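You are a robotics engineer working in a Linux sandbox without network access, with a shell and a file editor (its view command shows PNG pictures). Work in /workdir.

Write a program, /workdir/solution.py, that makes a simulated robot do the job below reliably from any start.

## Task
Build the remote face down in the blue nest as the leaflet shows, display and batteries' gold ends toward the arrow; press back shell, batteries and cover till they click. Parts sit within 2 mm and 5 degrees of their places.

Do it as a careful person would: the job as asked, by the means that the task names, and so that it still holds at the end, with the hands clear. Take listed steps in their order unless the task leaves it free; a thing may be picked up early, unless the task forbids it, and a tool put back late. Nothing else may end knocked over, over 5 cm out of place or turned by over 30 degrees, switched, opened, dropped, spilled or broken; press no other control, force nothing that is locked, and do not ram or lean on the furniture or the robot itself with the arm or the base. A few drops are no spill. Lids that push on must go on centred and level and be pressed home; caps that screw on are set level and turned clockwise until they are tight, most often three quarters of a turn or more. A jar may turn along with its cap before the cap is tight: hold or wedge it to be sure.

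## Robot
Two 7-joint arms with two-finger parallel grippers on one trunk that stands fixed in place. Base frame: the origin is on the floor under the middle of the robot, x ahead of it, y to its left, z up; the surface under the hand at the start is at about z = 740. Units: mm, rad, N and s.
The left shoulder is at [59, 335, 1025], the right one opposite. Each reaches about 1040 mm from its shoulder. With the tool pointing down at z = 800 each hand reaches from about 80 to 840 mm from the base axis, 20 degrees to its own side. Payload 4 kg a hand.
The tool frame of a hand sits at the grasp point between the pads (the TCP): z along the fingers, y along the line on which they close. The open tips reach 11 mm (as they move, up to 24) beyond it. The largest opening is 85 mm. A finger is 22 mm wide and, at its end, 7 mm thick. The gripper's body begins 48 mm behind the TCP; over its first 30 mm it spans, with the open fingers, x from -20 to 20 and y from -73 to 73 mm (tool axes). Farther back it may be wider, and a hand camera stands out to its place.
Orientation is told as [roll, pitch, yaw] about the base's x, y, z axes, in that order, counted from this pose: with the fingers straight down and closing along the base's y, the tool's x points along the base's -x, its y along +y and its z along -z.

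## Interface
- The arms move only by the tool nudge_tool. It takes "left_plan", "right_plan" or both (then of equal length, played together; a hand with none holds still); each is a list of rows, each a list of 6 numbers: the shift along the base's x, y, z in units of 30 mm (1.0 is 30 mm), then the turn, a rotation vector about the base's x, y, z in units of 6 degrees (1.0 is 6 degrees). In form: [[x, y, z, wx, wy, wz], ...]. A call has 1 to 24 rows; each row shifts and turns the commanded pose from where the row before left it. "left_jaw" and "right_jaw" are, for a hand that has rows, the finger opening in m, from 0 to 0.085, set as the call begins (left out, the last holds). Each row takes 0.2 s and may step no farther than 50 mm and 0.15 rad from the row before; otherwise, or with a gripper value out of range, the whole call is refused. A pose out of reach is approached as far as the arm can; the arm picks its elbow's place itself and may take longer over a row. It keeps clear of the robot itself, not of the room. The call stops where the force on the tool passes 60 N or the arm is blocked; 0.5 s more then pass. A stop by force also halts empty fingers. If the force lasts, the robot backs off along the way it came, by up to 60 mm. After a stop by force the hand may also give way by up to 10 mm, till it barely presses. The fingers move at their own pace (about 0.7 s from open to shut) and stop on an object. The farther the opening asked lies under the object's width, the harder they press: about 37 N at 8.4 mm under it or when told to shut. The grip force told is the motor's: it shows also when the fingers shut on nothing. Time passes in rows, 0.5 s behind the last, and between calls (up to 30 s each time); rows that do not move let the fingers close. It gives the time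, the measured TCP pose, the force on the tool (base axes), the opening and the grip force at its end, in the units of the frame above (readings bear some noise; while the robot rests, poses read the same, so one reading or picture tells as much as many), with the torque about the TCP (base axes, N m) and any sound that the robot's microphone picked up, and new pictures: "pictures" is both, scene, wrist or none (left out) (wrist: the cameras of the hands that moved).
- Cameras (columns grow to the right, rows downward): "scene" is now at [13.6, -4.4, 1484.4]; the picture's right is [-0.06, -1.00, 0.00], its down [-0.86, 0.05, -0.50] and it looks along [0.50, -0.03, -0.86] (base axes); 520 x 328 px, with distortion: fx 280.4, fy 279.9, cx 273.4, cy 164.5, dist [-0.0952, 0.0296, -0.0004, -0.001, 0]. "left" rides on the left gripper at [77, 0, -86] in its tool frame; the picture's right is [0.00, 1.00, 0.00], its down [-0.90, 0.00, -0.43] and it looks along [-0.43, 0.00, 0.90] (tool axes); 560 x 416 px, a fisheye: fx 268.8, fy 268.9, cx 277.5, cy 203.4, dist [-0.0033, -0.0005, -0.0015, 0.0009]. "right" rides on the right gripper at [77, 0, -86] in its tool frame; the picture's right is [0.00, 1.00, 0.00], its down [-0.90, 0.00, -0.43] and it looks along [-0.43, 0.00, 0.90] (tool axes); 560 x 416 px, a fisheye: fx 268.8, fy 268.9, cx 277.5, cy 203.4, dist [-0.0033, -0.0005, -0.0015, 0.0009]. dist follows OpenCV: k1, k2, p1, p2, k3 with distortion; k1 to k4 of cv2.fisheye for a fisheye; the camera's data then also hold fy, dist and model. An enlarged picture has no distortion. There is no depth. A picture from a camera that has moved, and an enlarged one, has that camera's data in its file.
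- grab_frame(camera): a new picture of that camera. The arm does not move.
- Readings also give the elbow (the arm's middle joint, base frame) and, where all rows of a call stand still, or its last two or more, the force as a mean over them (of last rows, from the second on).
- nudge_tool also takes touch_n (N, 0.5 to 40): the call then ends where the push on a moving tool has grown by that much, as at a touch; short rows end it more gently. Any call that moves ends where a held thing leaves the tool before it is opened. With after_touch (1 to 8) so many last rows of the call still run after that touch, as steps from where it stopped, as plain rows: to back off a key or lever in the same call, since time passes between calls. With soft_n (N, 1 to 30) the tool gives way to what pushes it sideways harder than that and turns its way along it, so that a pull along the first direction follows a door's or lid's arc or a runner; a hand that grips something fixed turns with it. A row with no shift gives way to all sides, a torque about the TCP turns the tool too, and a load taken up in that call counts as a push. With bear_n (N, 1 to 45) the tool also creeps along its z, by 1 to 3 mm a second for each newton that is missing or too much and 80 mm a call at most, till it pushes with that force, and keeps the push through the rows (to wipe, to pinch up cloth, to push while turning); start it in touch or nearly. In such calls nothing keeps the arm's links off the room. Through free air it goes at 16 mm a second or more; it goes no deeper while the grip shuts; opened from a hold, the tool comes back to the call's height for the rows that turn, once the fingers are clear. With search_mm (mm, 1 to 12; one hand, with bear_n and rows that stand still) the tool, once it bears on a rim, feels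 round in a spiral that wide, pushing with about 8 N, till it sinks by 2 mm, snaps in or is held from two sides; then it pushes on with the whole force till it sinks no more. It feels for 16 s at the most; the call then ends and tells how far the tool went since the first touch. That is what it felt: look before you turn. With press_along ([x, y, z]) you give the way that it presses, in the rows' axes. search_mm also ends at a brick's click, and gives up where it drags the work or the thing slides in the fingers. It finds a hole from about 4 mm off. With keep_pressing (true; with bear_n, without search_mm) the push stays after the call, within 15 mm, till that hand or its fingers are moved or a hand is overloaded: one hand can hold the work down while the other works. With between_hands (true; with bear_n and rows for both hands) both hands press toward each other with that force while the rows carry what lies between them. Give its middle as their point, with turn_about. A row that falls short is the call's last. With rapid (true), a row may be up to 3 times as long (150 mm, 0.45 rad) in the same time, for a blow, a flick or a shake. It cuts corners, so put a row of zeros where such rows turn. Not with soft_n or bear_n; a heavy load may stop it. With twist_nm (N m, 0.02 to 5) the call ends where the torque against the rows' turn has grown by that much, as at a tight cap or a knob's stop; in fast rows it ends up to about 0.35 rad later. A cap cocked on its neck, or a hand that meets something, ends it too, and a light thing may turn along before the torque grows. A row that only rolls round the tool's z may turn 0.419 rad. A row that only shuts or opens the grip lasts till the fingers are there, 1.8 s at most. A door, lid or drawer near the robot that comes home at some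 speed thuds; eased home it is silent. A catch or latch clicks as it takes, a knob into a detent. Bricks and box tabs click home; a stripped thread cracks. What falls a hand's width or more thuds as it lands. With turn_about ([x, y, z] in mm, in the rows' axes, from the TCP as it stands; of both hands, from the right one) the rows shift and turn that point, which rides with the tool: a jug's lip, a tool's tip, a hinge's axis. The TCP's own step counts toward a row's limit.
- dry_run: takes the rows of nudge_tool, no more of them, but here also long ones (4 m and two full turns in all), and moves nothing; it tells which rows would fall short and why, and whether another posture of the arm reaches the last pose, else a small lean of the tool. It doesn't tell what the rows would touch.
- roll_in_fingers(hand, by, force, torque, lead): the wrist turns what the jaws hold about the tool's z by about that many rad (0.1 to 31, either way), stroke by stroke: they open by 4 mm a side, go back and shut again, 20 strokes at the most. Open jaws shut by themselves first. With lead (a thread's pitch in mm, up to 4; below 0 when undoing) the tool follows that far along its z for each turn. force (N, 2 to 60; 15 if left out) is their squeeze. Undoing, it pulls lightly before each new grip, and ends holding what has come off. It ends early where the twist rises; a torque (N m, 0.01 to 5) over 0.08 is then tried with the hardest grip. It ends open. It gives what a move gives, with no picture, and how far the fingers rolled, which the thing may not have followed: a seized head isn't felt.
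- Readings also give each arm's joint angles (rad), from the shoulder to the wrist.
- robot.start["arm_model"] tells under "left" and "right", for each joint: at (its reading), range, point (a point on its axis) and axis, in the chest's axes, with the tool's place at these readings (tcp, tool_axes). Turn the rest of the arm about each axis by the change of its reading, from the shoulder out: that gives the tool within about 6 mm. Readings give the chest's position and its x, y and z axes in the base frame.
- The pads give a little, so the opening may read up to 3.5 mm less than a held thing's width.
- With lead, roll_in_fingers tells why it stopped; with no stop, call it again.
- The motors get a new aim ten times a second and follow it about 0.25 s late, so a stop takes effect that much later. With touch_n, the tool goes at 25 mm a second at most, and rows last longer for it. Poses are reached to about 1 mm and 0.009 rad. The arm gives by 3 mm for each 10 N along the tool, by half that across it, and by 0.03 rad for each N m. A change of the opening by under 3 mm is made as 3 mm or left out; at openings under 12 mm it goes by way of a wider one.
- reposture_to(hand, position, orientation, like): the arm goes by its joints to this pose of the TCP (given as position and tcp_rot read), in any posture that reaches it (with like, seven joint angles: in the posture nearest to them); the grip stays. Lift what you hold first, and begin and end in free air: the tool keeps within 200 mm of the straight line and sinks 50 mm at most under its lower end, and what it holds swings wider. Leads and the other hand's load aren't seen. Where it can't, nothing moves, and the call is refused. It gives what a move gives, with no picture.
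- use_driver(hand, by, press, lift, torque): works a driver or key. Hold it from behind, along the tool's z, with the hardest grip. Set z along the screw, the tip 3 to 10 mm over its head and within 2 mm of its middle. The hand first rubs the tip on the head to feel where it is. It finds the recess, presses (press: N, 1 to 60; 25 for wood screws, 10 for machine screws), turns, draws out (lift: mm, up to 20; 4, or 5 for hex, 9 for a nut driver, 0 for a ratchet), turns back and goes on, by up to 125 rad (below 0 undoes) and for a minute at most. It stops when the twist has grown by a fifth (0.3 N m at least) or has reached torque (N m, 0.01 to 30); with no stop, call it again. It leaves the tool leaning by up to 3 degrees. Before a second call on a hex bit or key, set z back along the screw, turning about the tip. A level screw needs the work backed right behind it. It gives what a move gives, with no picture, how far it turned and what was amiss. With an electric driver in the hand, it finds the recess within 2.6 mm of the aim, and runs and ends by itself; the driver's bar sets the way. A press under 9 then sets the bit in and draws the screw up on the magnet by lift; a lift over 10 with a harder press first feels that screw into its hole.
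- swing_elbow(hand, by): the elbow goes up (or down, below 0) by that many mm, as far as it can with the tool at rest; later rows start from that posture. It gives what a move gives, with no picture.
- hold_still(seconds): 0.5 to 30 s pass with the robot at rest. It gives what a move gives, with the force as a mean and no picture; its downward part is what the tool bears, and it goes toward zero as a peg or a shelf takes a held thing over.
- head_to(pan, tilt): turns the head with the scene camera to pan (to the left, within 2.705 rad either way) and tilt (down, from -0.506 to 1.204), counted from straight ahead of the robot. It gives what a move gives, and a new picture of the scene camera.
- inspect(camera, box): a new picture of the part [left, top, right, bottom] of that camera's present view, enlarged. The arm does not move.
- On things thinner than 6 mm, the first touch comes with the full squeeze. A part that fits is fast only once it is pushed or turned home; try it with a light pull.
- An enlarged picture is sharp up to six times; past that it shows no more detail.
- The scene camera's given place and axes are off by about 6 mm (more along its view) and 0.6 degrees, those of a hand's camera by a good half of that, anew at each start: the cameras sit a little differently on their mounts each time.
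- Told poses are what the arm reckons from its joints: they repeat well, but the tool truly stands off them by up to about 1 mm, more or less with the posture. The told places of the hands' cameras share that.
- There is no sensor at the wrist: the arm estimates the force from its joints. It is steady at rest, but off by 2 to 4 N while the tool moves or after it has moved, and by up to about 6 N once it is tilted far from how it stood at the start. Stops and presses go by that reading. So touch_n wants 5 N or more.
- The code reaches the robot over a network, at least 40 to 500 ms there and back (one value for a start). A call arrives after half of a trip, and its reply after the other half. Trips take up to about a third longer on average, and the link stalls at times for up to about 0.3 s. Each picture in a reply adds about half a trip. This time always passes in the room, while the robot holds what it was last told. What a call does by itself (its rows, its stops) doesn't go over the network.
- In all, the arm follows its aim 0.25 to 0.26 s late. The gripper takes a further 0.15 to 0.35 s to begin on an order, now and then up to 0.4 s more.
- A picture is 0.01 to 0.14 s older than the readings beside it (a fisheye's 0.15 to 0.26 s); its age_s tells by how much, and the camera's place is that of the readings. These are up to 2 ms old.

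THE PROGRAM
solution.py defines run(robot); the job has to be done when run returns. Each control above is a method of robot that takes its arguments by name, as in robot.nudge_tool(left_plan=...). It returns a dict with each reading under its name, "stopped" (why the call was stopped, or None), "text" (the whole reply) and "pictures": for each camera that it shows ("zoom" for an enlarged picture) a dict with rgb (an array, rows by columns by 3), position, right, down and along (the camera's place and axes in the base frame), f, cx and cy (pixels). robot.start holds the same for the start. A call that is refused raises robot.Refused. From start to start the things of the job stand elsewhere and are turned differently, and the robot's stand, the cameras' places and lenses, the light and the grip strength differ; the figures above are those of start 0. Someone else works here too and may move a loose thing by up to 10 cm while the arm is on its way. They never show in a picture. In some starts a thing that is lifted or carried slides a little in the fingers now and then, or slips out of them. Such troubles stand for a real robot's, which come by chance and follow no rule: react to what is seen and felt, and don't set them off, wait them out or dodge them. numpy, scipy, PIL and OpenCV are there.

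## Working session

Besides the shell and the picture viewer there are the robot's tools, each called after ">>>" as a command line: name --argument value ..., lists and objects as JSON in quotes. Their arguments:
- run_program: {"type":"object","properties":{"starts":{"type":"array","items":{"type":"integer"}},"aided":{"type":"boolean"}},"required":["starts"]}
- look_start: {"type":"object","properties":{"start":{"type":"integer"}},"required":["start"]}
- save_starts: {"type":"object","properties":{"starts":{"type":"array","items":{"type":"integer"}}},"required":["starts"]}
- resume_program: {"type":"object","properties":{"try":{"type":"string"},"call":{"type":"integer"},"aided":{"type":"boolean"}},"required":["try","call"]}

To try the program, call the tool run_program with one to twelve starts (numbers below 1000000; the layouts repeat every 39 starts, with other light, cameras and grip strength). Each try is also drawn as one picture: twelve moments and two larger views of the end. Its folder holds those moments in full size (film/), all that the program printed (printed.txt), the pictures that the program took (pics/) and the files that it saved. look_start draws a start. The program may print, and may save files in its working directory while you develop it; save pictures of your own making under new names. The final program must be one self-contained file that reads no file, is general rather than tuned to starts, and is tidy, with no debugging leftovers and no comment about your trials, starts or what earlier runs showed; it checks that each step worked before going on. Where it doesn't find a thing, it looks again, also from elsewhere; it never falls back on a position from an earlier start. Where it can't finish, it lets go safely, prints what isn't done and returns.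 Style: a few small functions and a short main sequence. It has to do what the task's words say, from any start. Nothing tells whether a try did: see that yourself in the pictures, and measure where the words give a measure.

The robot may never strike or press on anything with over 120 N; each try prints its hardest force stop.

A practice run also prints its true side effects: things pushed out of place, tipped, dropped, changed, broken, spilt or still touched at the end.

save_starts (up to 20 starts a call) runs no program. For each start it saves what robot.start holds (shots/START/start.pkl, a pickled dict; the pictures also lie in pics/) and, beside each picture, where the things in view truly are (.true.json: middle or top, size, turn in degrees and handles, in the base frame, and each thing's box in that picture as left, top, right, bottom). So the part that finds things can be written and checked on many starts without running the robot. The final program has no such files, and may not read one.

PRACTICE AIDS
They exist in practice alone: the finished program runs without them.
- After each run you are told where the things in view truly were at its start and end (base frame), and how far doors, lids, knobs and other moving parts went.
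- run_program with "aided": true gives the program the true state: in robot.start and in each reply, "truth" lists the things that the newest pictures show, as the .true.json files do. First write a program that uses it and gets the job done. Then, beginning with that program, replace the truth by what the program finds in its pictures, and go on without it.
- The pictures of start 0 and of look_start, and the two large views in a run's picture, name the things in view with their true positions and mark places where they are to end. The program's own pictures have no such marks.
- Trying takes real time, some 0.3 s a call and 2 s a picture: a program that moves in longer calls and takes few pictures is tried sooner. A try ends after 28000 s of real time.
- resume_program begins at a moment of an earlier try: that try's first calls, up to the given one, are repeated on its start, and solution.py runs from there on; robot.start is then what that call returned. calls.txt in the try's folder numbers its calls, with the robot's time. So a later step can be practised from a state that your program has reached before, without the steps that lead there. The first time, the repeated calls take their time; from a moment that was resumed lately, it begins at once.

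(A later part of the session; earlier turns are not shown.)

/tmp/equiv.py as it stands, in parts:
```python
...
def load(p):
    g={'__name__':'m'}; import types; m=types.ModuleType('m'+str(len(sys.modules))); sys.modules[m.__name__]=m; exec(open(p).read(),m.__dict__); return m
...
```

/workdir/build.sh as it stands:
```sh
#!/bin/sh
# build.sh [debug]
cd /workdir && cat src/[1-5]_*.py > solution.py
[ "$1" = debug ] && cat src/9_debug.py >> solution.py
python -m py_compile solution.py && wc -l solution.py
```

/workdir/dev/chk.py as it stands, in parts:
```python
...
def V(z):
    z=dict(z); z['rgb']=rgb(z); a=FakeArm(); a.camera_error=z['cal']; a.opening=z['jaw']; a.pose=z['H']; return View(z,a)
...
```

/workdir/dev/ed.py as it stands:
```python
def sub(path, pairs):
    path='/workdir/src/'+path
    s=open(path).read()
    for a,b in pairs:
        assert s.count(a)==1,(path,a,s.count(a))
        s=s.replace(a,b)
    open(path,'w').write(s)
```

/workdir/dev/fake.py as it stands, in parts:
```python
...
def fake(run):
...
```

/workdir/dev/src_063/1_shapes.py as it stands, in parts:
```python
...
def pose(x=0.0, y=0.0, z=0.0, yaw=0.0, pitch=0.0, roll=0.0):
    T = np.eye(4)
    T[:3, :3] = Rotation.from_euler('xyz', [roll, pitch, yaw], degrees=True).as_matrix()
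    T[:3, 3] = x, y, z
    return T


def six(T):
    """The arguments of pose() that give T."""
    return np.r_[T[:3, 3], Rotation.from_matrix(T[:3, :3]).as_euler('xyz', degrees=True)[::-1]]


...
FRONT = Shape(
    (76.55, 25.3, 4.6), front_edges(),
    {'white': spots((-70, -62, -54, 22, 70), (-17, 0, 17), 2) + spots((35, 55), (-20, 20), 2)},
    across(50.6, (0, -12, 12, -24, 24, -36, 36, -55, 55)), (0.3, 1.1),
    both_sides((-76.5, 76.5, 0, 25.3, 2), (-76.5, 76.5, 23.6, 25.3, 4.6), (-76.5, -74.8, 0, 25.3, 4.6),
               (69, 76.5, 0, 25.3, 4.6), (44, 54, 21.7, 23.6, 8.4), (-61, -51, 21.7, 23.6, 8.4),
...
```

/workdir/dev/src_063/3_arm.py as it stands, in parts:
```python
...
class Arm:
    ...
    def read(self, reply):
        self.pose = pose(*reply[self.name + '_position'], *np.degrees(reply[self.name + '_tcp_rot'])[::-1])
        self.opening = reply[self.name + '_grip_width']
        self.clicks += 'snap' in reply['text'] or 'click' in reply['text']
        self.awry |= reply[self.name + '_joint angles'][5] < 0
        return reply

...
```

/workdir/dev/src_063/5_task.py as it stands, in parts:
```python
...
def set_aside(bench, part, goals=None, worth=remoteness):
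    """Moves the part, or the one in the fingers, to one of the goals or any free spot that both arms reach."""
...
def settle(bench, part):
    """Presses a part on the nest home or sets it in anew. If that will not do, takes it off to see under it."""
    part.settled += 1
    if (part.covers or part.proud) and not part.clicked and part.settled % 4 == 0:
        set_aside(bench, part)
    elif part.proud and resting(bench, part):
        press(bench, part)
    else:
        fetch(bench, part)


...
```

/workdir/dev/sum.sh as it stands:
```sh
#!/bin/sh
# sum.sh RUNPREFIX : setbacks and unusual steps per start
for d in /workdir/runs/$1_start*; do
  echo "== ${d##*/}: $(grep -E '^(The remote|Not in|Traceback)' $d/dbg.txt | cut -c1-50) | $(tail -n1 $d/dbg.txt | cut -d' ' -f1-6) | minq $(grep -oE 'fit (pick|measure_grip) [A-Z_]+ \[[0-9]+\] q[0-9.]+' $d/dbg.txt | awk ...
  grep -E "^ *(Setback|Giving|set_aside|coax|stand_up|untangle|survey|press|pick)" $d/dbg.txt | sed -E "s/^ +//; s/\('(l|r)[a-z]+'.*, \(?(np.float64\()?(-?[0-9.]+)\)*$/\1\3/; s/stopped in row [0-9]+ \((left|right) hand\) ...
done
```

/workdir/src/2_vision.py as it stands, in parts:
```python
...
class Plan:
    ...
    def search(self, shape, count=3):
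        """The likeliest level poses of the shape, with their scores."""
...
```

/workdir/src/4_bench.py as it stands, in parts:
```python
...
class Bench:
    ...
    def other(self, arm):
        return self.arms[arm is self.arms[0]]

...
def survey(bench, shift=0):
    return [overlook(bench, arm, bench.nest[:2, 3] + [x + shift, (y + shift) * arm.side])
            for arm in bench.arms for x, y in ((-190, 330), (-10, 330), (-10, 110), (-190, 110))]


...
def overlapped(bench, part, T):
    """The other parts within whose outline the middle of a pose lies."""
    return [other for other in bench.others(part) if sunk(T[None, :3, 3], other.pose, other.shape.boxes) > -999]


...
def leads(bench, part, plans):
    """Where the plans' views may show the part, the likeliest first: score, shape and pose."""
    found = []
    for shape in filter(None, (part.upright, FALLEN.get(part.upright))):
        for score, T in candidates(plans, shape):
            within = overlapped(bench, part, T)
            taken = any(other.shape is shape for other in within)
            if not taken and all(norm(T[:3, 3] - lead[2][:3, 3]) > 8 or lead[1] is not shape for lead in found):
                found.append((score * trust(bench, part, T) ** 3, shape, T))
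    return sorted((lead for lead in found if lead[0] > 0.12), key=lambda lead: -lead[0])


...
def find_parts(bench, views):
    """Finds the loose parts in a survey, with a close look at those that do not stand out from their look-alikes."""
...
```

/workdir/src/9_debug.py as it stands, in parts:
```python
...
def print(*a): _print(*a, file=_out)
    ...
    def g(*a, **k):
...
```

```bash
cd /workdir && python - <<'EOF'
exec(open('dev/ed.py').read())
sub('4_bench.py',[
('''            within = overlapped(bench, part, T)
            taken = any(other.shape is shape for other in within)
''','''            taken = any(other.shape is shape for other in overlapped(bench, part, T))
''')])
sub('5_task.py',[
('''    part.settled += 1
    if (part.covers or part.proud) and not part.clicked and part.settled % 4 == 0:
        set_aside(bench, part)
    elif part.proud''','''    part.settled += 1
    if part.shape is FRONT and part.settled % 3 == 0:
        set_aside(bench, part)
        find_parts(bench, survey(bench, 45))
    elif (part.covers or part.proud) and not part.clicked and part.settled % 4 == 0:
        set_aside(bench, part)
    elif part.proud''')])
EOF
cat > dev/t_rank4.py <<'EOF'
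exec(open('/workdir/dev/fake.py').read())
for run in sys.argv[1:]:
    L=pickle.load(open(f'runs/{run}/log.pkl','rb')); b=fake(run)
    txt=open(f'runs/{run}/dbg.txt').read()
    m=re.search(r'^nest .*? \[array\(\[(.*?)\]\), array\(\[(.*?)\]\)\]',txt,re.M)
    cal=[pose(*map(float,g.split(','))) for g in m.groups()]
    vs=[V(dict(z,cal=cal[z['hand']=='right'])) for z in L[:8]]
    old={p.name:p.pose for p in b.parts}
    for p in b.parts: p.pose=None; p.shape=p.upright
    U=[]
    def locate(b,p): U.append(p.name)
    find_parts(b,vs)
    print(run,'unsure',U,'changed',[(p.name,six(inv(b.nest)@p.pose).round().tolist() if p.pose is not None else None) for p in b.parts if p.pose is None or norm(p.pose[:2,3]-old[p.name][:2,3])>3],flush=True)
EOF
python dev/t_rank4.py 064_start179 064_start188 064_start172 064_start167 064_start203 064_start195 064_start170 040_start34 059_start54 059_start56
```

```text
064_start179 unsure ['first battery'] changed [('first battery', [-47.0, -216.0, 5.0, -0.0, 1.0, 0.0]), ('second battery', [-47.0, -291.0, 5.0, -0.0, 1.0, 0.0]), ('battery cover', [-16.0, 26.0, 3.0, 116.0, 7.0, 8.0])]
064_start188 unsure ['first battery', 'display'] changed [('display', [16.0, 215.0, -2.0, 180.0, 5.0, 3.0])]
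064_start172 unsure ['first battery', 'infrared window'] changed [('infrared window', [-5.0, -261.0, -3.0, 171.0, -2.0, 0.0])]
064_start167 unsure ['first battery'] changed []
064_start203 unsure ['back shell', 'circuit board', 'first battery', 'display'] changed []
064_start195 unsure ['first battery', 'display', 'infrared window'] changed [('first battery', [-46.0, -291.0, 6.0, -0.0, -1.0, -0.0]), ('second battery', [-46.0, -217.0, 5.0, -1.0, 2.0, 0.0])]
064_start170 unsure ['first battery', 'infrared window'] changed []
040_start34 unsure ['back shell', 'first battery', 'display', 'infrared window'] changed []
059_start54 unsure ['first battery', 'display'] changed []
059_start56 unsure ['first battery'] changed []
```

```bash
cd /workdir && ./build.sh debug
```

```text
1667 solution.py
```

>>> run_program --starts '[218,219,220,221,222,223,224]'

```text
start 218: the program ran to its end; ended at 1306 s after 492 calls; force stops 1, the hardest at 60 N; side effects: none; picture: runs/065_start218/film.png
truly, at the start (base frame, mm): front shell middle [477.0, -38.0, 744.0], turned -5.0 degrees; rubber keypad middle [724.0, 358.0, 743.0], turned -8.0 degrees; display middle [675.0, 175.0, 754.0], turned -90.0 degrees; circuit board middle [690.0, 219.0, 758.0], turned -14.0 degrees; infrared window middle [605.0, -290.0, 749.0], turned -66.0 degrees; back shell middle [407.0, -408.0, 749.0], turned 72.0 degrees; small battery middle [577.0, -256.0, 757.0], turned -90.0 degrees; small battery middle [577.0, -331.0, 757.0], turned -90.0 degrees; battery cover middle [610.0, -12.0, 755.0], turned -154.0 degrees; leaflet middle [846.0, 22.0, 873.0], turned -90.0 degrees
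truly, at the end (base frame, mm): front shell middle [625.0, -39.0, 756.0], turned -90.0 degrees; rubber keypad middle [612.0, -39.0, 754.0], turned -90.0 degrees; display middle [671.0, -39.0, 755.0], turned -90.0 degrees; circuit board middle [624.0, -39.0, 763.0], turned -90.0 degrees; infrared window middle [697.0, -39.0, 759.0], turned 90.0 degrees; back shell middle [625.0, -39.0, 765.0], turned -90.0 degrees; small battery middle [579.0, -51.0, 766.0], turned -91.0 degrees; small battery middle [579.0, -27.0, 766.0], turned -91.0 degrees; battery cover middle [580.0, -40.0, 770.0], turned -89.0 degrees
The remote is built.

start 219: the program ran to its end; ended at 1205 s after 601 calls; force stops 0; side effects: none; picture: runs/065_start219/film.png
truly, at the start (base frame, mm): front shell middle [619.0, 480.0, 747.0], turned 86.0 degrees; rubber keypad middle [525.0, 353.0, 743.0], turned 151.0 degrees; display middle [725.0, 325.0, 755.0], turned -90.0 degrees; circuit board middle [687.0, 303.0, 759.0], turned -163.0 degrees; infrared window middle [694.0, -177.0, 749.0], turned -78.0 degrees; back shell middle [575.0, 10.0, 751.0], turned -98.0 degrees; small battery middle [627.0, -106.0, 757.0], turned -90.0 degrees; small battery middle [627.0, -181.0, 757.0], turned -90.0 degrees; battery cover middle [672.0, 115.0, 755.0], turned -24.0 degrees
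truly, at the end (base frame, mm): front shell middle [675.0, 110.0, 756.0], turned -90.0 degrees; rubber keypad middle [663.0, 110.0, 754.0], turned -90.0 degrees; display middle [721.0, 110.0, 755.0], turned -90.0 degrees; circuit board middle [675.0, 110.0, 763.0], turned -90.0 degrees; back shell middle [675.0, 110.0, 765.0], turned -90.0 degrees; small battery middle [629.0, 122.0, 766.0], turned -89.0 degrees; small battery middle [629.0, 98.0, 766.0], turned -91.0 degrees; battery cover middle [630.0, 110.0, 770.0], turned -90.0 degrees
The remote is built.

start 220: the program ran to its end; ended at 742 s after 370 calls; force stops 0; side effects: none; picture: runs/065_start220/film.png
truly, at the start (base frame, mm): front shell middle [593.0, 290.0, 753.0], turned 121.0 degrees; rubber keypad middle [497.0, 50.0, 743.0], turned -108.0 degrees; display middle [725.0, 225.0, 754.0], turned -90.0 degrees; circuit board middle [772.0, 314.0, 750.0], turned 152.0 degrees; infrared window middle [710.0, -272.0, 746.0], turned -94.0 degrees; back shell middle [485.0, -222.0, 749.0], turned 11.0 degrees; small battery middle [627.0, -206.0, 757.0], turned -90.0 degrees; small battery middle [627.0, -281.0, 757.0], turned -90.0 degrees; battery cover middle [492.0, -64.0, 743.0], turned -52.0 degrees
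truly, at the end (base frame, mm): front shell middle [675.0, 10.0, 756.0], turned -90.0 degrees; rubber keypad middle [662.0, 10.0, 754.0], turned -90.0 degrees; display middle [721.0, 10.0, 755.0], turned -90.0 degrees; circuit board middle [675.0, 10.0, 763.0], turned -90.0 degrees; infrared window middle [748.0, 10.0, 759.0], turned 90.0 degrees; back shell middle [675.0, 10.0, 765.0], turned -90.0 degrees; small battery middle [629.0, -2.0, 766.0], turned -91.0 degrees; small battery middle [629.0, 22.0, 766.0], turned -91.0 degrees; battery cover middle [630.0, 10.0, 770.0], turned -90.0 degrees
The remote is built.

start 221: the program ran to its end; ended at 637 s after 339 calls; force stops 0; side effects: none; picture: runs/065_start221/film.png
truly, at the start (base frame, mm): front shell middle [450.0, 209.0, 744.0], turned -38.0 degrees; rubber keypad middle [503.0, 342.0, 745.0], turned 147.0 degrees; display middle [676.0, 379.0, 754.0], turned -93.0 degrees; circuit board middle [647.0, 467.0, 758.0], turned -108.0 degrees; infrared window middle [630.0, -98.0, 749.0], turned -78.0 degrees; back shell middle [640.0, 52.0, 754.0], turned -80.0 degrees; small battery middle [577.0, -56.0, 757.0], turned -90.0 degrees; small battery middle [577.0, -131.0, 757.0], turned -90.0 degrees; battery cover middle [730.0, -257.0, 743.0], turned 26.0 degrees
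truly, at the end (base frame, mm): front shell middle [625.0, 160.0, 756.0], turned -90.0 degrees; rubber keypad middle [612.0, 160.0, 754.0], turned -90.0 degrees; display middle [671.0, 160.0, 755.0], turned -90.0 degrees; circuit board middle [647.0, 467.0, 758.0], turned -108.0 degrees; infrared window middle [567.0, 81.0, 742.0], turned 79.0 degrees; back shell middle [640.0, 51.0, 754.0], turned -78.0 degrees; small battery middle [577.0, -56.0, 757.0], turned -90.0 degrees; small battery middle [577.0, -131.0, 757.0], turned -90.0 degrees; battery cover middle [730.0, -257.0, 743.0], turned 26.0 degrees
Not in place: infrared window, circuit board, back shell, fi

start 222: the program ran to its end; ended at 657 s after 361 calls; force stops 0; side effects: none; picture: runs/065_start222/film.png
truly, at the start (base frame, mm): front shell middle [484.0, 155.0, 750.0], turned 38.0 degrees; rubber keypad middle [639.0, 523.0, 745.0], turned -102.0 degrees; display middle [644.0, 368.0, 751.0], turned -82.0 degrees; circuit board middle [733.0, 424.0, 749.0], turned -1.0 degrees; infrared window middle [614.0, -97.0, 749.0], turned -82.0 degrees; back shell middle [625.0, 25.0, 753.0], turned -90.0 degrees; small battery middle [577.0, -56.0, 757.0], turned -90.0 degrees; small battery middle [577.0, -131.0, 757.0], turned -90.0 degrees; battery cover middle [694.0, 186.0, 754.0], turned 179.0 degrees
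truly, at the end (base frame, mm): front shell middle [625.0, 160.0, 756.0], turned -90.0 degrees; rubber keypad middle [612.0, 160.0, 754.0], turned -90.0 degrees; display middle [670.0, 160.0, 755.0], turned -90.0 degrees; circuit board middle [624.0, 160.0, 763.0], turned -90.0 degrees; infrared window middle [698.0, 160.0, 759.0], turned -90.0 degrees; back shell middle [625.0, 160.0, 765.0], turned -90.0 degrees; small battery middle [579.0, 148.0, 766.0], turned -91.0 degrees; small battery middle [579.0, 172.0, 766.0], turned -89.0 degrees; battery cover middle [580.0, 160.0, 770.0], turned 90.0 degrees
The remote is built.

start 223: the program ran to its end; ended at 767 s after 373 calls; force stops 0; side effects: none; picture: runs/065_start223/film.png
truly, at the start (base frame, mm): front shell middle [586.0, 203.0, 757.0], turned 117.0 degrees; rubber keypad middle [507.0, 36.0, 749.0], turned -155.0 degrees; display middle [675.0, 225.0, 754.0], turned -90.0 degrees; circuit board middle [598.0, 333.0, 756.0], turned -124.0 degrees; infrared window middle [688.0, -264.0, 749.0], turned -101.0 degrees; back shell middle [690.0, -115.0, 753.0], turned 33.0 degrees; small battery middle [577.0, -206.0, 757.0], turned -90.0 degrees; small battery middle [577.0, -281.0, 757.0], turned -90.0 degrees; battery cover middle [568.0, -350.0, 745.0], turned -71.0 degrees
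truly, at the end (base frame, mm): front shell middle [625.0, 10.0, 756.0], turned -90.0 degrees; rubber keypad middle [613.0, 10.0, 754.0], turned -90.0 degrees; display middle [671.0, 11.0, 755.0], turned -90.0 degrees; circuit board middle [625.0, 10.0, 763.0], turned -90.0 degrees; infrared window middle [698.0, 11.0, 759.0], turned -90.0 degrees; back shell middle [625.0, 10.0, 765.0], turned -90.0 degrees; small battery middle [579.0, -1.0, 766.0], turned -89.0 degrees; small battery middle [579.0, 23.0, 766.0], turned -91.0 degrees; battery cover middle [580.0, 11.0, 770.0], turned 90.0 degrees
The remote is built.

start 224: the program ran to its end; ended at 646 s after 344 calls; force stops 0; side effects: none; picture: runs/065_start224/film.png
truly, at the start (base frame, mm): front shell middle [677.0, 144.0, 756.0], turned 8.0 degrees; rubber keypad middle [565.0, 324.0, 749.0], turned -121.0 degrees; display middle [725.0, 325.0, 754.0], turned -90.0 degrees; circuit board middle [707.0, 396.0, 758.0], turned 59.0 degrees; infrared window middle [638.0, -48.0, 749.0], turned -89.0 degrees; back shell middle [541.0, 139.0, 749.0], turned -177.0 degrees; small battery middle [627.0, -106.0, 757.0], turned -90.0 degrees; small battery middle [627.0, -181.0, 757.0], turned -90.0 degrees; battery cover middle [786.0, -201.0, 746.0], turned 121.0 degrees
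truly, at the end (base frame, mm): front shell middle [675.0, 110.0, 756.0], turned -90.0 degrees; rubber keypad middle [662.0, 110.0, 754.0], turned -90.0 degrees; display middle [721.0, 110.0, 755.0], turned -90.0 degrees; circuit board middle [675.0, 110.0, 763.0], turned -90.0 degrees; back shell middle [675.0, 110.0, 765.0], turned -90.0 degrees; small battery middle [629.0, 98.0, 766.0], turned -91.0 degrees; small battery middle [629.0, 122.0, 766.0], turned -91.0 degrees; battery cover middle [630.0, 110.0, 770.0], turned 90.0 degrees
The remote is built.
```

```bash
cd /workdir; dev/sum.sh 065 2500; cut -c1-200 runs/065_start221/dbg.txt | grep -v "fit drift\|fit follow" | sed -n '/^locate infrared/,$p' | head -150
```

```text
== 065_start218: The remote is built. | cpu 57 MB 430 pictures 141 | minq q0.39 measure_grip COVER
set_aside(battery) battery:r0.0 front:r0.6 untangle(circuit) set_aside(circuit) circuit:l-0.1 set_aside(circuit) circuit:l-0.1 set_aside(circuit) circuit:l0.0 <left None> display:l0.2 keypad:l2.0 infrared:r-0.3 circuit:r0.1 back:r-0.3 press(back) first:r0.1 press(first) second:r0.2 press(second) battery:r0.3 press(battery) 

== 065_start219: The remote is built. | cpu 55 MB 434 pictures 141 | minq q0.58 measure_grip COVER
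set_aside(battery) battery:l-0.1 set_aside(front) front:l4.1 front:l1.9 untangle(circuit) set_aside(circuit) circuit:l-0.2 <left !the held thing left the tool> display:l0.0 keypad:l-0.4 set_aside(infrared) infrared:r-0.2 infrared:r3.3 <the infrared window did not go into its slot> set_aside(infrared) infrared:r3.5 <the infrared window did not go into its slot> set_aside(infrared) infrared:r8.6 circuit:l-0.0 back:l0.1 press(back) first:l0.8 press(first) second:r0.3 press(second) battery:l11.3 press(battery) 

== 065_start220: The remote is built. | cpu 47 MB 493 pictures 115 | minq q0.52 measure_grip WINDOW
front:l-0.2 display:l0.6 keypad:l-0.0 stand_up(infrared) set_aside(infrared) infrared:r0.6 stand_up(infrared) infrared:l15.4 infrared:l0.5 circuit:l0.5 back:r-0.1 press(back) first:r0.2 press(first) second:r0.3 press(second) battery:r-0.1 press(battery) 

== 065_start221: Not in place: infrared window, circuit board, back | cpu 52 MB 435 pictures 85 | minq q0.68 measure_grip WINDOW
front:l0.3 <the grip on the front shell missed> front:l7.4 display:l-0.0 keypad:l-0.1 infrared:l0.4 <the infrared window did not go into its slot> set_aside(infrared) <left !the held thing left the tool> stand_up(infrared) set_aside(infrared) infrared:l5802.4 <the grip on the infrared window missed> stand_up(infrared) set_aside(infrared) infrared:l5333.0 <the grip on the infrared window missed> stand_up(infrared) set_aside(infrared) infrared:l4454.9 <the grip on the infrared window missed> stand_up(infrared) set_aside(infrared) infrared:l4844.3 <the grip on the infrared window missed> stand_up(infrared) set_aside(infrared) infrared:l4406.7 <the grip on the infrared window missed> stand_up(infrared) set_aside(infrared) infrared:l4723.5 <the grip on the infrared window missed> stand_up(infrared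) set_aside(infrared) infrared:l3940.0 <the grip on the infrared window missed> stand_up(infrared) set_aside(infrared) infrared:l4455.5 <the grip on the infrared window missed> stand_up(infrared) set_aside(infrared) infrared:l3747.6 <the grip on the infrared window missed> stand_up(infrared) set_aside(infrared) infrared:l4247.3 <the grip on the infrared window missed> stand_up(infrared) set_aside(infrared) infrared:l3657.8 <the grip on the infrared window missed> stand_up(infrared) set_aside(infrared) infrared:l4215.5 <the grip on the infrared window missed> Giving up: the infrared window would not go in 

== 065_start222: The remote is built. | cpu 47 MB 433 pictures 114 | minq q0.69 measure_grip COVER
set_aside(battery) battery:l-0.2 front:l-0.1 display:l0.2 keypad:l-0.1 infrared:l0.2 circuit:l0.0 back:l0.1 press(back) first:l0.6 press(first) second:l0.5 press(second) battery:l-0.0 press(battery) 

== 065_start223: The remote is built. | cpu 49 MB 431 pictures 120 | minq q0.37 measure_grip COVER
untangle(front) set_aside(front) front:l-0.2 front:l0.0 display:l0.1 keypad:l0.1 infrared:r1.2 circuit:l-0.1 back:r0.0 press(back) first:r0.2 press(first) second:r0.3 press(second) battery:r-0.3 press(battery) 

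== 065_start224: The remote is built. | cpu 44 MB 433 pictures 109 | minq q0.71 measure_grip BATTERY
front:l-0.1 display:l0.0 keypad:l-0.2 infrared:l0.6 circuit:l-0.3 back:l0.0 press(back) first:r0.6 press(first) second:r0.4 press(second) battery:r0.5 press(battery) 

locate infrared window 
      fit check WINDOW [44, 45] q0.93 [   6.  -258.1   -6.9 -167.5    2.     1. ] d [ 0.2  0.1  2.  -1.7 -0.6  0.2]
      => infrared window WINDOW [   6.  -258.1   -6.9 -167.5    2.     1. ] 
pick infrared window ('left', array([-0. ,  0. , 29.9,  0. ,  0. , -0. ]), 18, np.float64(0.4))
      fit pick WINDOW [46] q1.00 [   5.7 -258.2   -6.9 -167.5    2.     1. ] d [ 0.3 -0.   0.   0.   0.  -0. ]
      mv l t292 [   4.6 -258.1   22.2 -167.2    2.3    1. ] miss [-0.  -0.2 -0. ] F [-0.7, 0.1, 0.3] w 24.0 0.1   
      mv l t294 [   4.6 -258.1   22.6 -167.2    2.3    1. ] miss  F [-0.8, 0.0, 0.0] w 18.0 18.6   
insert  
      fit measure_grip WINDOW [47] q1.00 [71.1  0.1 27.6  0.  -0.2  0. ] d [-1.6 -0.  -0.1  0.  -0.  -0. ]
      fit measure_grip WINDOW [47] q0.68 [70.8  0.1 27.6  0.  -0.3  0. ] d [-1.8 -0.  -0.   0.1 -0.1 -0. ]
      fit measure_grip WINDOW [48] q1.00 [72.9  0.1 12.8  0.  -0.2  0. ] d [ 0.  0. -0.  0. -0. -0.]
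      fit measure_grip WINDOW [48] q1.00 [72.9  0.1 12.8  0.1 -0.4  0. ] d [ 0.   0.  -0.   0.  -0.1 -0. ]
      mv l t311 [75.4 -0.2 36.3  0.4  0.5  0. ] miss [0.9 0.3 6.8] F [-1.3, 1.3, 2.0] w 18.0 18.8 stopped in row 4 (left hand): the force on the tool changed by as much as was asked; the c  
      mv l t315 [74.5 -0.9 36.2  0.4  0.6  0.1] miss [-0.  -0.4  6.7] F [-1.5, 1.7, 1.3] w 18.0 18.5 stopped in row 4 (left hand): the force on the tool changed by as much as was asked; the c  
      mv l t319 [74.3 -0.5 36.1  0.3  0.   0. ] miss [-0.8 -0.   6.6] F [-1.3, 1.2, 2.2] w 18.0 18.7 stopped in row 4 (left hand): the force on the tool changed by as much as was asked; the c  
      mv l t323 [74.6 -0.4 36.1  0.4  0.3  0. ] miss [0.7 0.1 6.6] F [-0.3, 2.7, 2.3] w 18.0 18.3 stopped in row 4 (left hand): the force on the tool changed by as much as was asked; the c  
      mv l t327 [74.2  0.2 36.2  0.   0.5 -0.1] miss [-0.3 -0.   6.7] F [-1.1, 1.4, 2.7] w 18.0 18.8 stopped in row 4 (left hand): the force on the tool changed by as much as was asked; the c  
      mv l t331 [74.9 -1.1 36.3  0.5  0.5 -0.1] miss [0.4 0.1 6.8] F [-1.2, 2.4, 1.5] w 18.0 17.9 stopped in row 4 (left hand): the force on the tool changed by as much as was asked; the c  
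      mv l t335 [75.3 -0.  36.3  0.1  0.5 -0. ] miss [ 0.2 -0.2  6.8] F [-1.5, 2.0, 1.8] w 18.0 18.3 stopped in row 4 (left hand): the force on the tool changed by as much as was asked; the c  
      mv l t339 [75.3 -1.2 36.1  0.6  0.3 -0. ] miss [ 0.2 -0.   6.6] F [-0.7, 2.3, 1.4] w 18.0 18.6 stopped in row 4 (left hand): the force on the tool changed by as much as was asked; the c  
      mv l t343 [73.4 -0.1 33.4  0.1  0.3  0. ] miss [-0.5 -0.3  3.9] F [-0.7, 1.1, 0.3] w 18.0 18.5 stopped in row 4 (left hand): the force on the tool changed by as much as was asked; the c  
      mv l t347 [74.7 -1.1 36.1  0.1  0.5  0. ] miss [0.8 0.1 6.6] F [-0.5, 1.0, 0.6] w 18.0 18.3 stopped in row 4 (left hand): the force on the tool changed by as much as was asked; the c  
      mv l t351 [76.4 -0.3 36.1  0.3  0.3  0.1] miss [0.7 0.2 6.6] F [-1.1, 1.1, 1.6] w 18.0 18.4 stopped in row 4 (left hand): the force on the tool changed by as much as was asked; the c  
      mv l t355 [73.9 -0.5 35.8  0.4  0.3  0. ] miss [ 0.6 -0.   6.3] F [-1.0, 1.1, 0.4] w 18.0 18.4 stopped in row 4 (left hand): the force on the tool changed by as much as was asked; the c  
      mv l t359 [76.3  0.2 36.   0.3  0.1 -0. ] miss [ 0.6 -0.   6.5] F [-0.8, 1.3, 0.5] w 18.0 18.3 stopped in row 4 (left hand): the force on the tool changed by as much as was asked; the c  
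      mv l t363 [75.7 -1.7 36.   0.4  0.5 -0.1] miss [-0.  -0.5  6.5] F [-0.4, 1.6, 2.6] w 18.0 18.7 stopped in row 4 (left hand): the force on the tool changed by as much as was asked; the c  
      mv l t367 [73.   0.6 33.2  0.4  0.5 -0.1] miss [-0.3  0.4  3.7] F [-1.2, 0.3, 0.8] w 18.0 18.9 stopped in row 4 (left hand): the force on the tool changed by as much as was asked; the c  
      mv l t371 [74.  -1.6 36.   0.   0.2  0.2] miss [ 0.7 -0.4  6.5] F [0.0, 1.3, 0.8] w 18.0 18.6 stopped in row 4 (left hand): the force on the tool changed by as much as was asked; the c  
Setback: the infrared window did not go into its slot
set_aside infrared window 
      mv l t376 [-53.6 -86.3  71.9   0.2   0.5  -0. ] miss [109.6  73.9  32.3] F [-2.3, 0.8, 0.7] w 11.6 0.0 stopped in row 6 (left hand): the held thing left the tool; the commanded pose is now the  
Setback: the left arm did not get through: stopped in row 6 (left hand): the held thing left the tool; the commanded pose is now the measured one
locate infrared window 
      fit check WINDOW [49, 50] q0.33 [-59.2 -87.8   3.9 -10.5  -0.1  -0.1] d [ -3.8  -1.5   9.9 -10.5  -0.1  -0.1]
      fit check FALLEN_WINDOW [49, 50] q0.96 [-57.4 -79.4 -11.5 168.3  -0.5   1.3] d [-0.  -0.  -0.2 -0.1 -0.3  0.6]
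      fit check WINDOW [49, 50] q0.55 [-60.3 -72.6 -16.8  80.6   0.3   0.2] d [ 0.1  0.  -0.1 -1.3  0.2  0.1]
      fit check WINDOW [49, 50] q0.37 [-54.5 -86.4 -13.5  77.7   0.4   0.1] d [ 0.1 -0.  -0.1  2.   0.2  0. ]
      => infrared window FALLEN_WINDOW [-57.4 -79.4 -11.5 168.3  -0.5   1.3] 
stand_up infrared window 
  set_aside infrared window 
    pick infrared window ('left', array([  4.1,   0.4,  41.9,   0. , -12. ,   0. ]), 18, np.float64(5802.4))
      fit pick FALLEN_WINDOW [51] q0.99 [-58.2 -79.6 -11.5 168.3  -0.5   1.3] d [ 0.8  0.3  0.   0.  -0.   0. ]
      mv l t397 [-62.4 -78.1  29.6 168.2 -12.6   1.1] miss [-0.6  0.1 -0.1] F [-1.3, -0.6, 0.7] w 24.0 0.0   
      mv l t399 [-61.9 -78.1  30.1 168.  -12.5   1.5] miss  F [-1.9, 0.1, 0.8] w 13.9 0.0   
      mv l t401 [-61.9 -78.1  30.1 168.  -12.6   1.5] miss  F [-1.9, 0.2, 0.7] w 24.0 0.1   
Setback: the grip on the infrared window missed
locate infrared window 
      fit check FALLEN_WINDOW [52, 53] q0.94 [-58.7 -79.3 -11.9 168.9  -0.5   2. ] d [ 1.3  0.1 -0.4  0.6 -0.   0.8]
      => infrared window FALLEN_WINDOW [-58.7 -79.3 -11.9 168.9  -0.5   2. ] 
stand_up infrared window 
  set_aside infrared window 
    pick infrared window ('left', array([ 1.2,  0.5, 41.2,  0. , 12. ,  0. ]), 18, np.float64(5333.0))
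      fit pick FALLEN_WINDOW [54] q0.95 [-59.2 -79.3 -11.9 168.8  -0.5   2. ] d [ 0.5  0.1 -0.  -0.1  0.   0. ]
      mv l t415 [-59.6 -78.1  28.2 168.9  11.4   2. ] miss [ 0.2  0.1 -0.4] F [-1.6, 0.1, 0.3] w 23.6 0.1   
      mv l t417 [-59.6 -78.1  28.2 168.9  11.4   2. ] miss  F [-1.7, 0.3, 0.1] w 13.6 0.1   
      mv l t419 [-59.6 -78.1  28.2 168.9  11.4   2. ] miss  F [-1.7, 0.2, 0.0] w 23.6 0.1   
Setback: the grip on the infrared window missed
locate infrared window 
      fit check FALLEN_WINDOW [55, 56] q0.96 [-58.3 -79.4 -10.8 168.4  -0.5   2.6] d [-0.4  0.1  1.2 -0.5 -0.1  0.5]
      => infrared window FALLEN_WINDOW [-58.3 -79.4 -10.8 168.4  -0.5   2.6] 
stand_up infrared window 
  set_aside infrared window 
    pick infrared window ('left', array([ 1.2,  0.6, 39.9, -0. , 12. ,  0. ]), 18, np.float64(4454.9))
      fit pick FALLEN_WINDOW [57] q0.93 [-58.7 -79.5 -10.8 168.3  -0.5   2.6] d [ 0.4  0.2 -0.  -0.1  0.   0. ]
      mv l t438 [-59.2 -78.3  28.5 169.   11.6   2.7] miss [ 0.1 -0.1  0.1] F [0.5, 0.6, 0.2] w 24.0 0.0   
      mv l t440 [-59.1 -78.3  28.4 169.   11.6   2.7] miss  F [0.3, 0.8, 0.3] w 13.9 0.1   
      mv l t442 [-59.1 -78.2  28.4 169.   11.6   2.7] miss  F [0.4, 0.6, 0.2] w 24.0 0.1   
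Setback: the grip on the infrared window missed
locate infrared window 
      fit check FALLEN_WINDOW [58, 59] q0.94 [-58.8 -79.5 -11.7 169.1  -0.6   3.6] d [ 0.5  0.2 -1.   0.8 -0.   1. ]
      => infrared window FALLEN_WINDOW [-58.8 -79.5 -11.7 169.1  -0.6   3.6] 
stand_up infrared window 
  set_aside infrared window 
    pick infrared window ('left', array([ 1.2,  0.9, 40.5,  0. , 12. ,  0. ]), 18, np.float64(4844.3))
      fit pick FALLEN_WINDOW [60] q0.98 [-59.1 -79.7 -11.7 169.   -0.6   3.6] d [ 0.3  0.2 -0.  -0.1  0.   0. ]
      mv l t457 [-59.  -77.9  27.8 169.6  11.2   3.5] miss [ 0.6  0.  -0.2] F [0.2, 0.3, 0.8] w 24.5 0.0   
      mv l t459 [-59.  -77.8  27.9 169.6  11.2   3.5] miss  F [0.2, 0.5, 0.6] w 14.5 0.1   
      mv l t461 [-59.  -77.8  27.9 169.6  11.2   3.5] miss  F [0.2, 0.3, 0.6] w 24.5 0.1   
Setback: the grip on the infrared window missed
locate infrared window 
      fit check FALLEN_WINDOW [61, 62] q0.97 [-58.2 -79.7 -10.8 168.3  -0.6   4. ] d [-0.6  0.1  0.9 -0.9 -0.   0.4]
      => infrared window FALLEN_WINDOW [-58.2 -79.7 -10.8 168.3  -0.6   4. ] 
stand_up infrared window 
  set_aside infrared window 
    pick infrared window ('left', array([ 1.2,  1. , 39.8,  0. , 12. , -0. ]), 18, np.float64(4406.7))
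      fit pick FALLEN_WINDOW [63] q0.92 [-58.4 -79.9 -10.8 168.3  -0.6   4. ] d [ 0.1  0.2 -0.   0.   0.   0. ]
      mv l t481 [-58.8 -77.8  27.7 168.9  11.4   4.4] miss [ 0.   0.1 -0.5] F [-0.1, -0.1, -0.5] w 24.5 0.1   
      mv l t483 [-58.9 -77.9  28.  168.9  11.4   4.4] miss  F [0.0, -0.2, -0.6] w 14.5 0.0   
      mv l t485 [-58.9 -77.9  28.  168.9  11.4   4.4] miss  F [-0.1, -0.1, -0.6] w 24.5 0.0   
Setback: the grip on the infrared window missed
locate infrared window 
      fit check FALLEN_WINDOW [64, 65] q0.96 [-58.9 -79.6 -11.9 169.2  -0.8   4.8] d [ 0.7 -0.  -1.1  1.  -0.1  0.8]
      => infrared window FALLEN_WINDOW [-58.9 -79.6 -11.9 169.2  -0.8   4.8] 
stand_up infrared window 
  set_aside infrared window 
    pick infrared window ('left', array([ 1.3,  1.2, 40.3,  0. , 12. , -0. ]), 18, np.float64(4723.5))
      fit pick FALLEN_WINDOW [66] q0.97 [-59.3 -79.7 -11.9 169.1  -0.7   4.8] d [ 0.4  0.2 -0.  -0.2  0.   0. ]
      mv l t499 [-59.7 -77.6  27.2 170.2  11.2   5.1] miss [-0.  -0.2 -0.4] F [0.3, -0.7, -0.2] w 24.0 0.1   
      mv l t501 [-59.8 -77.6  27.4 170.2  11.3   5.1] miss  F [0.5, -0.6, -0.2] w 13.9 0.1   
      mv l t503 [-59.8 -77.6  27.4 170.2  11.3   5.1] miss  F [0.6, -0.8, -0.1] w 24.0 0.1   
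Setback: the grip on the infrared window missed
locate infrared window 
      fit check FALLEN_WINDOW [67, 68] q0.99 [-58.2 -79.4 -10.8 168.3  -0.7   5. ] d [-0.6 -0.2  1.2 -0.9 -0.1  0.2]
      => infrared window FALLEN_WINDOW [-58.2 -79.4 -10.8 168.3  -0.7   5. ] 
stand_up infrared window 
  set_aside infrared window 
    pick infrared window ('left', array([ 1.3,  1.2, 39. ,  0. , 12. , -0. ]), 18, np.float64(3940.0))
      fit pick FALLEN_WINDOW [69] q0.89 [-58.3 -79.8 -10.7 168.4  -0.8   5. ] d [ 0.   0.4 -0.   0.1  0.   0. ]
      mv l t523 [-58.6 -77.9  27.1 169.6  11.4   5.1] miss [-0.1 -0.5 -0.4] F [-1.9, 0.8, -0.2] w 24.0 0.0   
      mv l t525 [-58.6 -77.9  27.1 169.   11.4   5.1] miss  F [-1.9, 0.6, -0.4] w 13.9 0.1   
      mv l t527 [-58.6 -77.9  27.2 169.   11.4   5.1] miss  F [-1.8, 0.5, -0.2] w 24.5 0.1   
Setback: the grip on the infrared window missed
locate infrared window 
      fit check FALLEN_WINDOW [70, 71] q0.98 [-58.9 -79.5 -11.8 169.   -0.9   5.6] d [ 0.7  0.1 -1.1  0.8 -0.1  0.6]
      => infrared window FALLEN_WINDOW [-58.9 -79.5 -11.8 169.   -0.9   5.6] 
stand_up infrared window 
  set_aside infrared window 
    pick infrared window ('left', array([ 1.3,  1.4, 39.8,  0. , 12. ,  0. ]), 18, np.float64(4455.5))
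      fit pick FALLEN_WINDOW [72] q0.94 [-59.2 -79.7 -11.8 168.9  -0.9   5.6] d [ 0.2  0.2 -0.  -0.1  0.   0. ]
      mv l t541 [-59.5 -77.1  27.  169.7  11.    5.6] miss [-0.1 -0.1 -0.3] F [-0.9, 1.1, -0.8] w 23.6 0.1   
      mv l t543 [-59.6 -77.1  27.  169.7  11.    5.6] miss  F [-1.0, 1.2, -0.6] w 13.9 0.0   
      mv l t545 [-59.6 -77.1  27.  169.7  11.    5.6] miss  F [-1.0, 1.2, -0.7] w 23.6 0.1   
Setback: the grip on the infrared window missed
locate infrared window 
      fit check FALLEN_WINDOW [73, 74] q0.93 [-58.2 -79.5 -10.5 168.2  -0.9   5.2] d [-0.7  0.   1.3 -0.9 -0.1 -0.4]
      => infrared window FALLEN_WINDOW [-58.2 -79.5 -10.5 168.2  -0.9   5.2] 
stand_up infrared window 
  set_aside infrared window 
    pick infrared window ('left', array([ 1.3,  1.2, 38.7, -0. , 12. ,  0. ]), 18, np.float64(3747.6))
      fit pick FALLEN_WINDOW [75] q0.92 [-58.2 -79.8 -10.5 168.2  -0.9   5.2] d [-0.1  0.3 -0.   0.1 -0.   0. ]
      mv l t565 [-58.3 -76.5  27.4 169.2  11.    5.5] miss [ 0.1  0.9 -0. ] F [-0.8, 1.0, 0.1] w 24.5 0.0   
      mv l t567 [-58.3 -77.4  27.  169.2  11.    5.2] miss  F [-0.3, 1.1, -0.3] w 14.5 0.1   
      mv l t568 [-58.3 -77.4  27.  169.2  11.    5.2] miss  F [-0.3, 1.0, -0.3] w 24.5 0.1   
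Setback: the grip on the infrared window missed
locate infrared window 
      fit check FALLEN_WINDOW [76, 77] q0.93 [-58.6 -79.5 -11.5 169.4  -1.1   5.9] d [ 0.4 -0.1 -1.1  1.3 -0.1  0.7]
      => infrared window FALLEN_WINDOW [-58.6 -79.5 -11.5 169.4  -1.1   5.9] 
stand_up infrared window 
  set_aside infrared window 
    pick infrared window ('left', array([ 1.4,  1.4, 39.5,  0. , 12. ,  0. ]), 18, np.float64(4247.3))
      fit pick FALLEN_WINDOW [78] q0.94 [-59.  -79.7 -11.5 169.3  -1.1   5.9] d [ 0.4  0.4 -0.  -0.1  0.   0. ]
      mv l t583 [-58.8 -76.7  27.1 170.5  10.7   6.2] miss [ 0.3  0.3 -0.1] F [-0.9, -0.2, 0.6] w 23.6 0.0   
      mv l t586 [-59.  -77.6  27.7 170.5  10.7   5.9] miss  F [-0.1, -0.2, -0.1] w 13.6 0.0   
      mv l t587 [-59.  -77.5  27.6 170.5  10.7   5.9] miss  F [0.0, -0.3, 0.0] w 23.6 0.0   
Setback: the grip on the infrared window missed
locate infrared window 
      fit check FALLEN_WINDOW [79, 80] q1.00 [-58.3 -79.6 -10.8 168.2  -1.    6.7] d [-0.3  0.2  0.7 -1.2  0.   0.8]
      => infrared window FALLEN_WINDOW [-58.3 -79.6 -10.8 168.2  -1.    6.7] 
stand_up infrared window 
  set_aside infrared window 
```

```bash
cd /workdir && cut -c1-230 runs/065_start218/dbg.txt | grep -v "fit drift\|fit follow" | grep -n -B32 -A14 "did not get through: None" | cut -c1-210; grep -n "60 N\|force" runs/065_start218/dbg.txt | grep -v "changed by as much" | cut -c1-250
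```

```text
126-      pick circuit board ('left', array([ 4.6,  0. , 29. , 40. ,  0. ,  0. ]), 8, np.float64(0.0))
127-      fit pick BOARD [52] q0.85 [-129.2  109.6  -11.6  -52.6    0.5    0.5] d [-0.3  0.3  0.   0.2  0.   0. ]
128-      mv l t554 [-126.9  105.6   16.5  -12.5    0.1    0.8] miss [-0.4  0.  -0.2] F [0.7, -0.9, 2.4] w 14.0 0.2   
129-      mv l t556 [-125.9  105.9   16.9  -12.5    0.1    0.8] miss  F [0.0, -0.7, 3.8] w 7.9 39.3   
130-      mv l t564 [-101.6   78.    16.9   31.6   -0.1    0.3] miss [ 0.2 -0.1  2.4] F [0.9, -3.0, 3.1] w 7.9 39.7 stopped in row 13 (left hand): the force on the tool changed by as much as was asked; the   
131-      mv l t566 [-101.6   78.    16.9   31.6   -0.1    0.3] miss  F [1.0, -2.9, 2.7] w 13.7 0.1   
132-work_loose circuit board 
133-  locate circuit board 
134-      fit check BOARD [53, 54] q0.80 [-106.8   79.4  -11.7  -10.2    0.2    0.6] d [-0.2  0.7 -0.7 -1.5  0.2  0.6]
135-      => circuit board BOARD [-106.8   79.4  -11.7  -10.2    0.2    0.6] 
136-      fit check DISPLAY [55, 56] q0.92 [-143.7  115.2  -11.4  -49.    -0.8    0.7] d [ 0.2  0.3 -0.2 -0.2 -1.4  0.4]
137-      caught [-42.7  28.8  -0.1 -38.8  -1.3   0.3] host [-106.8   79.4  -11.7  -10.2    0.2    0.6]
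138-  push_out circuit board 
139-      mv l t587 [-144.1   86.4   16.3   80.    21.3    0.5] miss [ 0.3 -0.2  4.7] F [1.3, 1.0, 0.3] w 10.1 0.0 stopped in row 6 (left hand): the force on the tool changed by as much as was asked; the c  
140-      mv l t589 [-143.6   86.4   15.4   79.4   21.2   -0.2] miss [ 0.5  0.  13.5] F [-3.7, 4.8, 26.6] w 10.8 2.4   
141-      mv l t594 [-142.7   93.6   15.3   78.3   23.3   -0.6] miss [ -3.5 -20.4  13.4] F [-3.4, -27.6, 20.4] w 10.8 0.3   
142-      mv l t597 [-143.1   95.6   15.2   77.9   23.9   -0.6] miss [ -5.3 -26.2  14.9] F [-5.2, -35.3, 23.1] w 11.2 1.6   
143-      mv l t620 [-143.5  103.2   15.5   77.9   23.9   -0.3] miss [ -7. -26.  14.] F [-7.0, -35.6, 22.3] w 11.5 3.8   
144-      mv l t643 [-143.3  111.6   15.5   77.9   23.8   -0.1] miss [ -8.2 -25.5  13.4] F [-8.3, -34.4, 21.4] w 11.5 3.8   
145-      mv l t647 [-141.1  119.1   14.6   78.1   23.7   -0.1] miss [ -7.1 -23.3  14.5] F [0.7, -1.9, 2.0] w 10.4 0.2   
146-      mv l t670 [-140.9  121.9   14.8   78.1   23.9   -0.2] miss [ -7.6 -24.6  16.7] F [0.4, -4.2, 6.0] w 10.4 0.3   
147-      mv l t692 [-140.8  122.1   14.8   78.    24.1   -0.2] miss [ -8.  -26.9  18.7] F [-1.4, -6.4, 9.8] w 10.4 0.0   
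148-      mv l t714 [-140.7  122.2   14.8   77.9   24.2   -0.2] miss [ -7.9 -26.9  20.7] F [-1.9, -7.3, 13.5] w 10.8 0.0   
149-      mv l t735 [-140.7  122.3   14.8   77.9   24.2   -0.2] miss [ -7.9 -27.   22.7] F [-2.9, -6.7, 17.6] w 10.8 0.8   
150-      mv l t757 [-140.7  122.3   14.8   77.9   24.2   -0.2] miss [ -7.9 -27.   24.7] F [-3.7, -6.1, 21.7] w 10.8 0.1   
151-      mv l t782 [-140.   102.5   14.5   78.3   23.    -0.6] miss [ -1.7 -16.3  25.6] F [2.8, 8.7, 23.4] w 10.8 0.8   
152-      mv l t784 [-140.   102.5   14.5   78.3   23.1   -0.6] miss [ -1.7 -16.3  25.6] F [2.8, 8.6, 23.5] w 10.8 0.4   
153-      mv l t786 [-145.6   97.    27.3   78.1   23.6   -0.2] miss [ -7.3 -21.8  13.4] F [1.9, -1.1, -2.8] w 10.4 0.1   
154-work_loose circuit board 
155-  locate circuit board 
156-      mv l t791 [-123.9  113.2   90.8  145.6    2.4    0.1] miss [ -7.  -22.2  13.5] F [1.1, -2.0, -0.2] w 85.0 0.1   
157-      => circuit board BOARD [-106.8   79.4  -11.7  -10.2    0.2    0.6] 
158:Setback: the left arm did not get through: None
159-work_loose circuit board 
160-  locate circuit board 
161-      mv l t794 [-124.5  113.2  151.8  145.6    2.5    0.1] miss [-0.6  0.  -0.2] F [0.5, -2.3, 2.1] w 85.0 0.0   
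162-      unfold left [ 400.  270. 1020.   10.    0.    0.] [-0.297, 0.161, -0.545, 1.796, 0.091, 1.213, 2.695] None
163-      fit check BOARD [57, 58] q0.20 [-106.5   82.1  -17.2   -5.8    6.4   -1.4] d [-0.2  2.7 -5.5  4.3  6.3 -2. ]
164-      fit check BOARD [57, 58] q0.89 [-115.9   71.7  -12.    -4.7    0.    -0.2] d [ 0. -0. -0.  0. -0. -0.]
165-      fit check BOARD [57, 58] q0.52 [-107.    70.9  -12.   175.5   -0.5    0.6] d [ 0.  -0.2 -0.6  0.2 -0.6 -0.3]
166-      fit check BOARD [57, 58] q0.51 [-127.4   72.9  -14.5   -4.5    0.6    5.1] d [ 0.2  0.  -0.4  0.   0.1  0.8]
167-      => circuit board BOARD [-115.9   71.7  -12.    -4.7    0.    -0.2] 
168-      fit check DISPLAY [59, 60] q0.05 [-157.9  104.2  -11.6  -42.4   -4.2    1.9] d [-1.6 -1.   0.6  1.2 -2.7  1.7]
169-  locate display 
170-      fit check DISPLAY [61, 62] q0.06 [-144.8  116.3  -11.6  -47.     2.9    4.2] d [-1.5 -0.1 -0.1  2.   3.7  3.6]
171-      fit check DISPLAY [61, 62] q0.95 [-134.7  162.9  -11.3  -50.6   -0.     0.2] d [-0.  0. -0. -0.  0.  0.]
172-      fit check DISPLAY [61, 62] q0.55 [-157.3  191.8  -11.4  127.9    2.    -3.7] d [-0.9  0.6  0.2  1.9  3.8  2. ]
```

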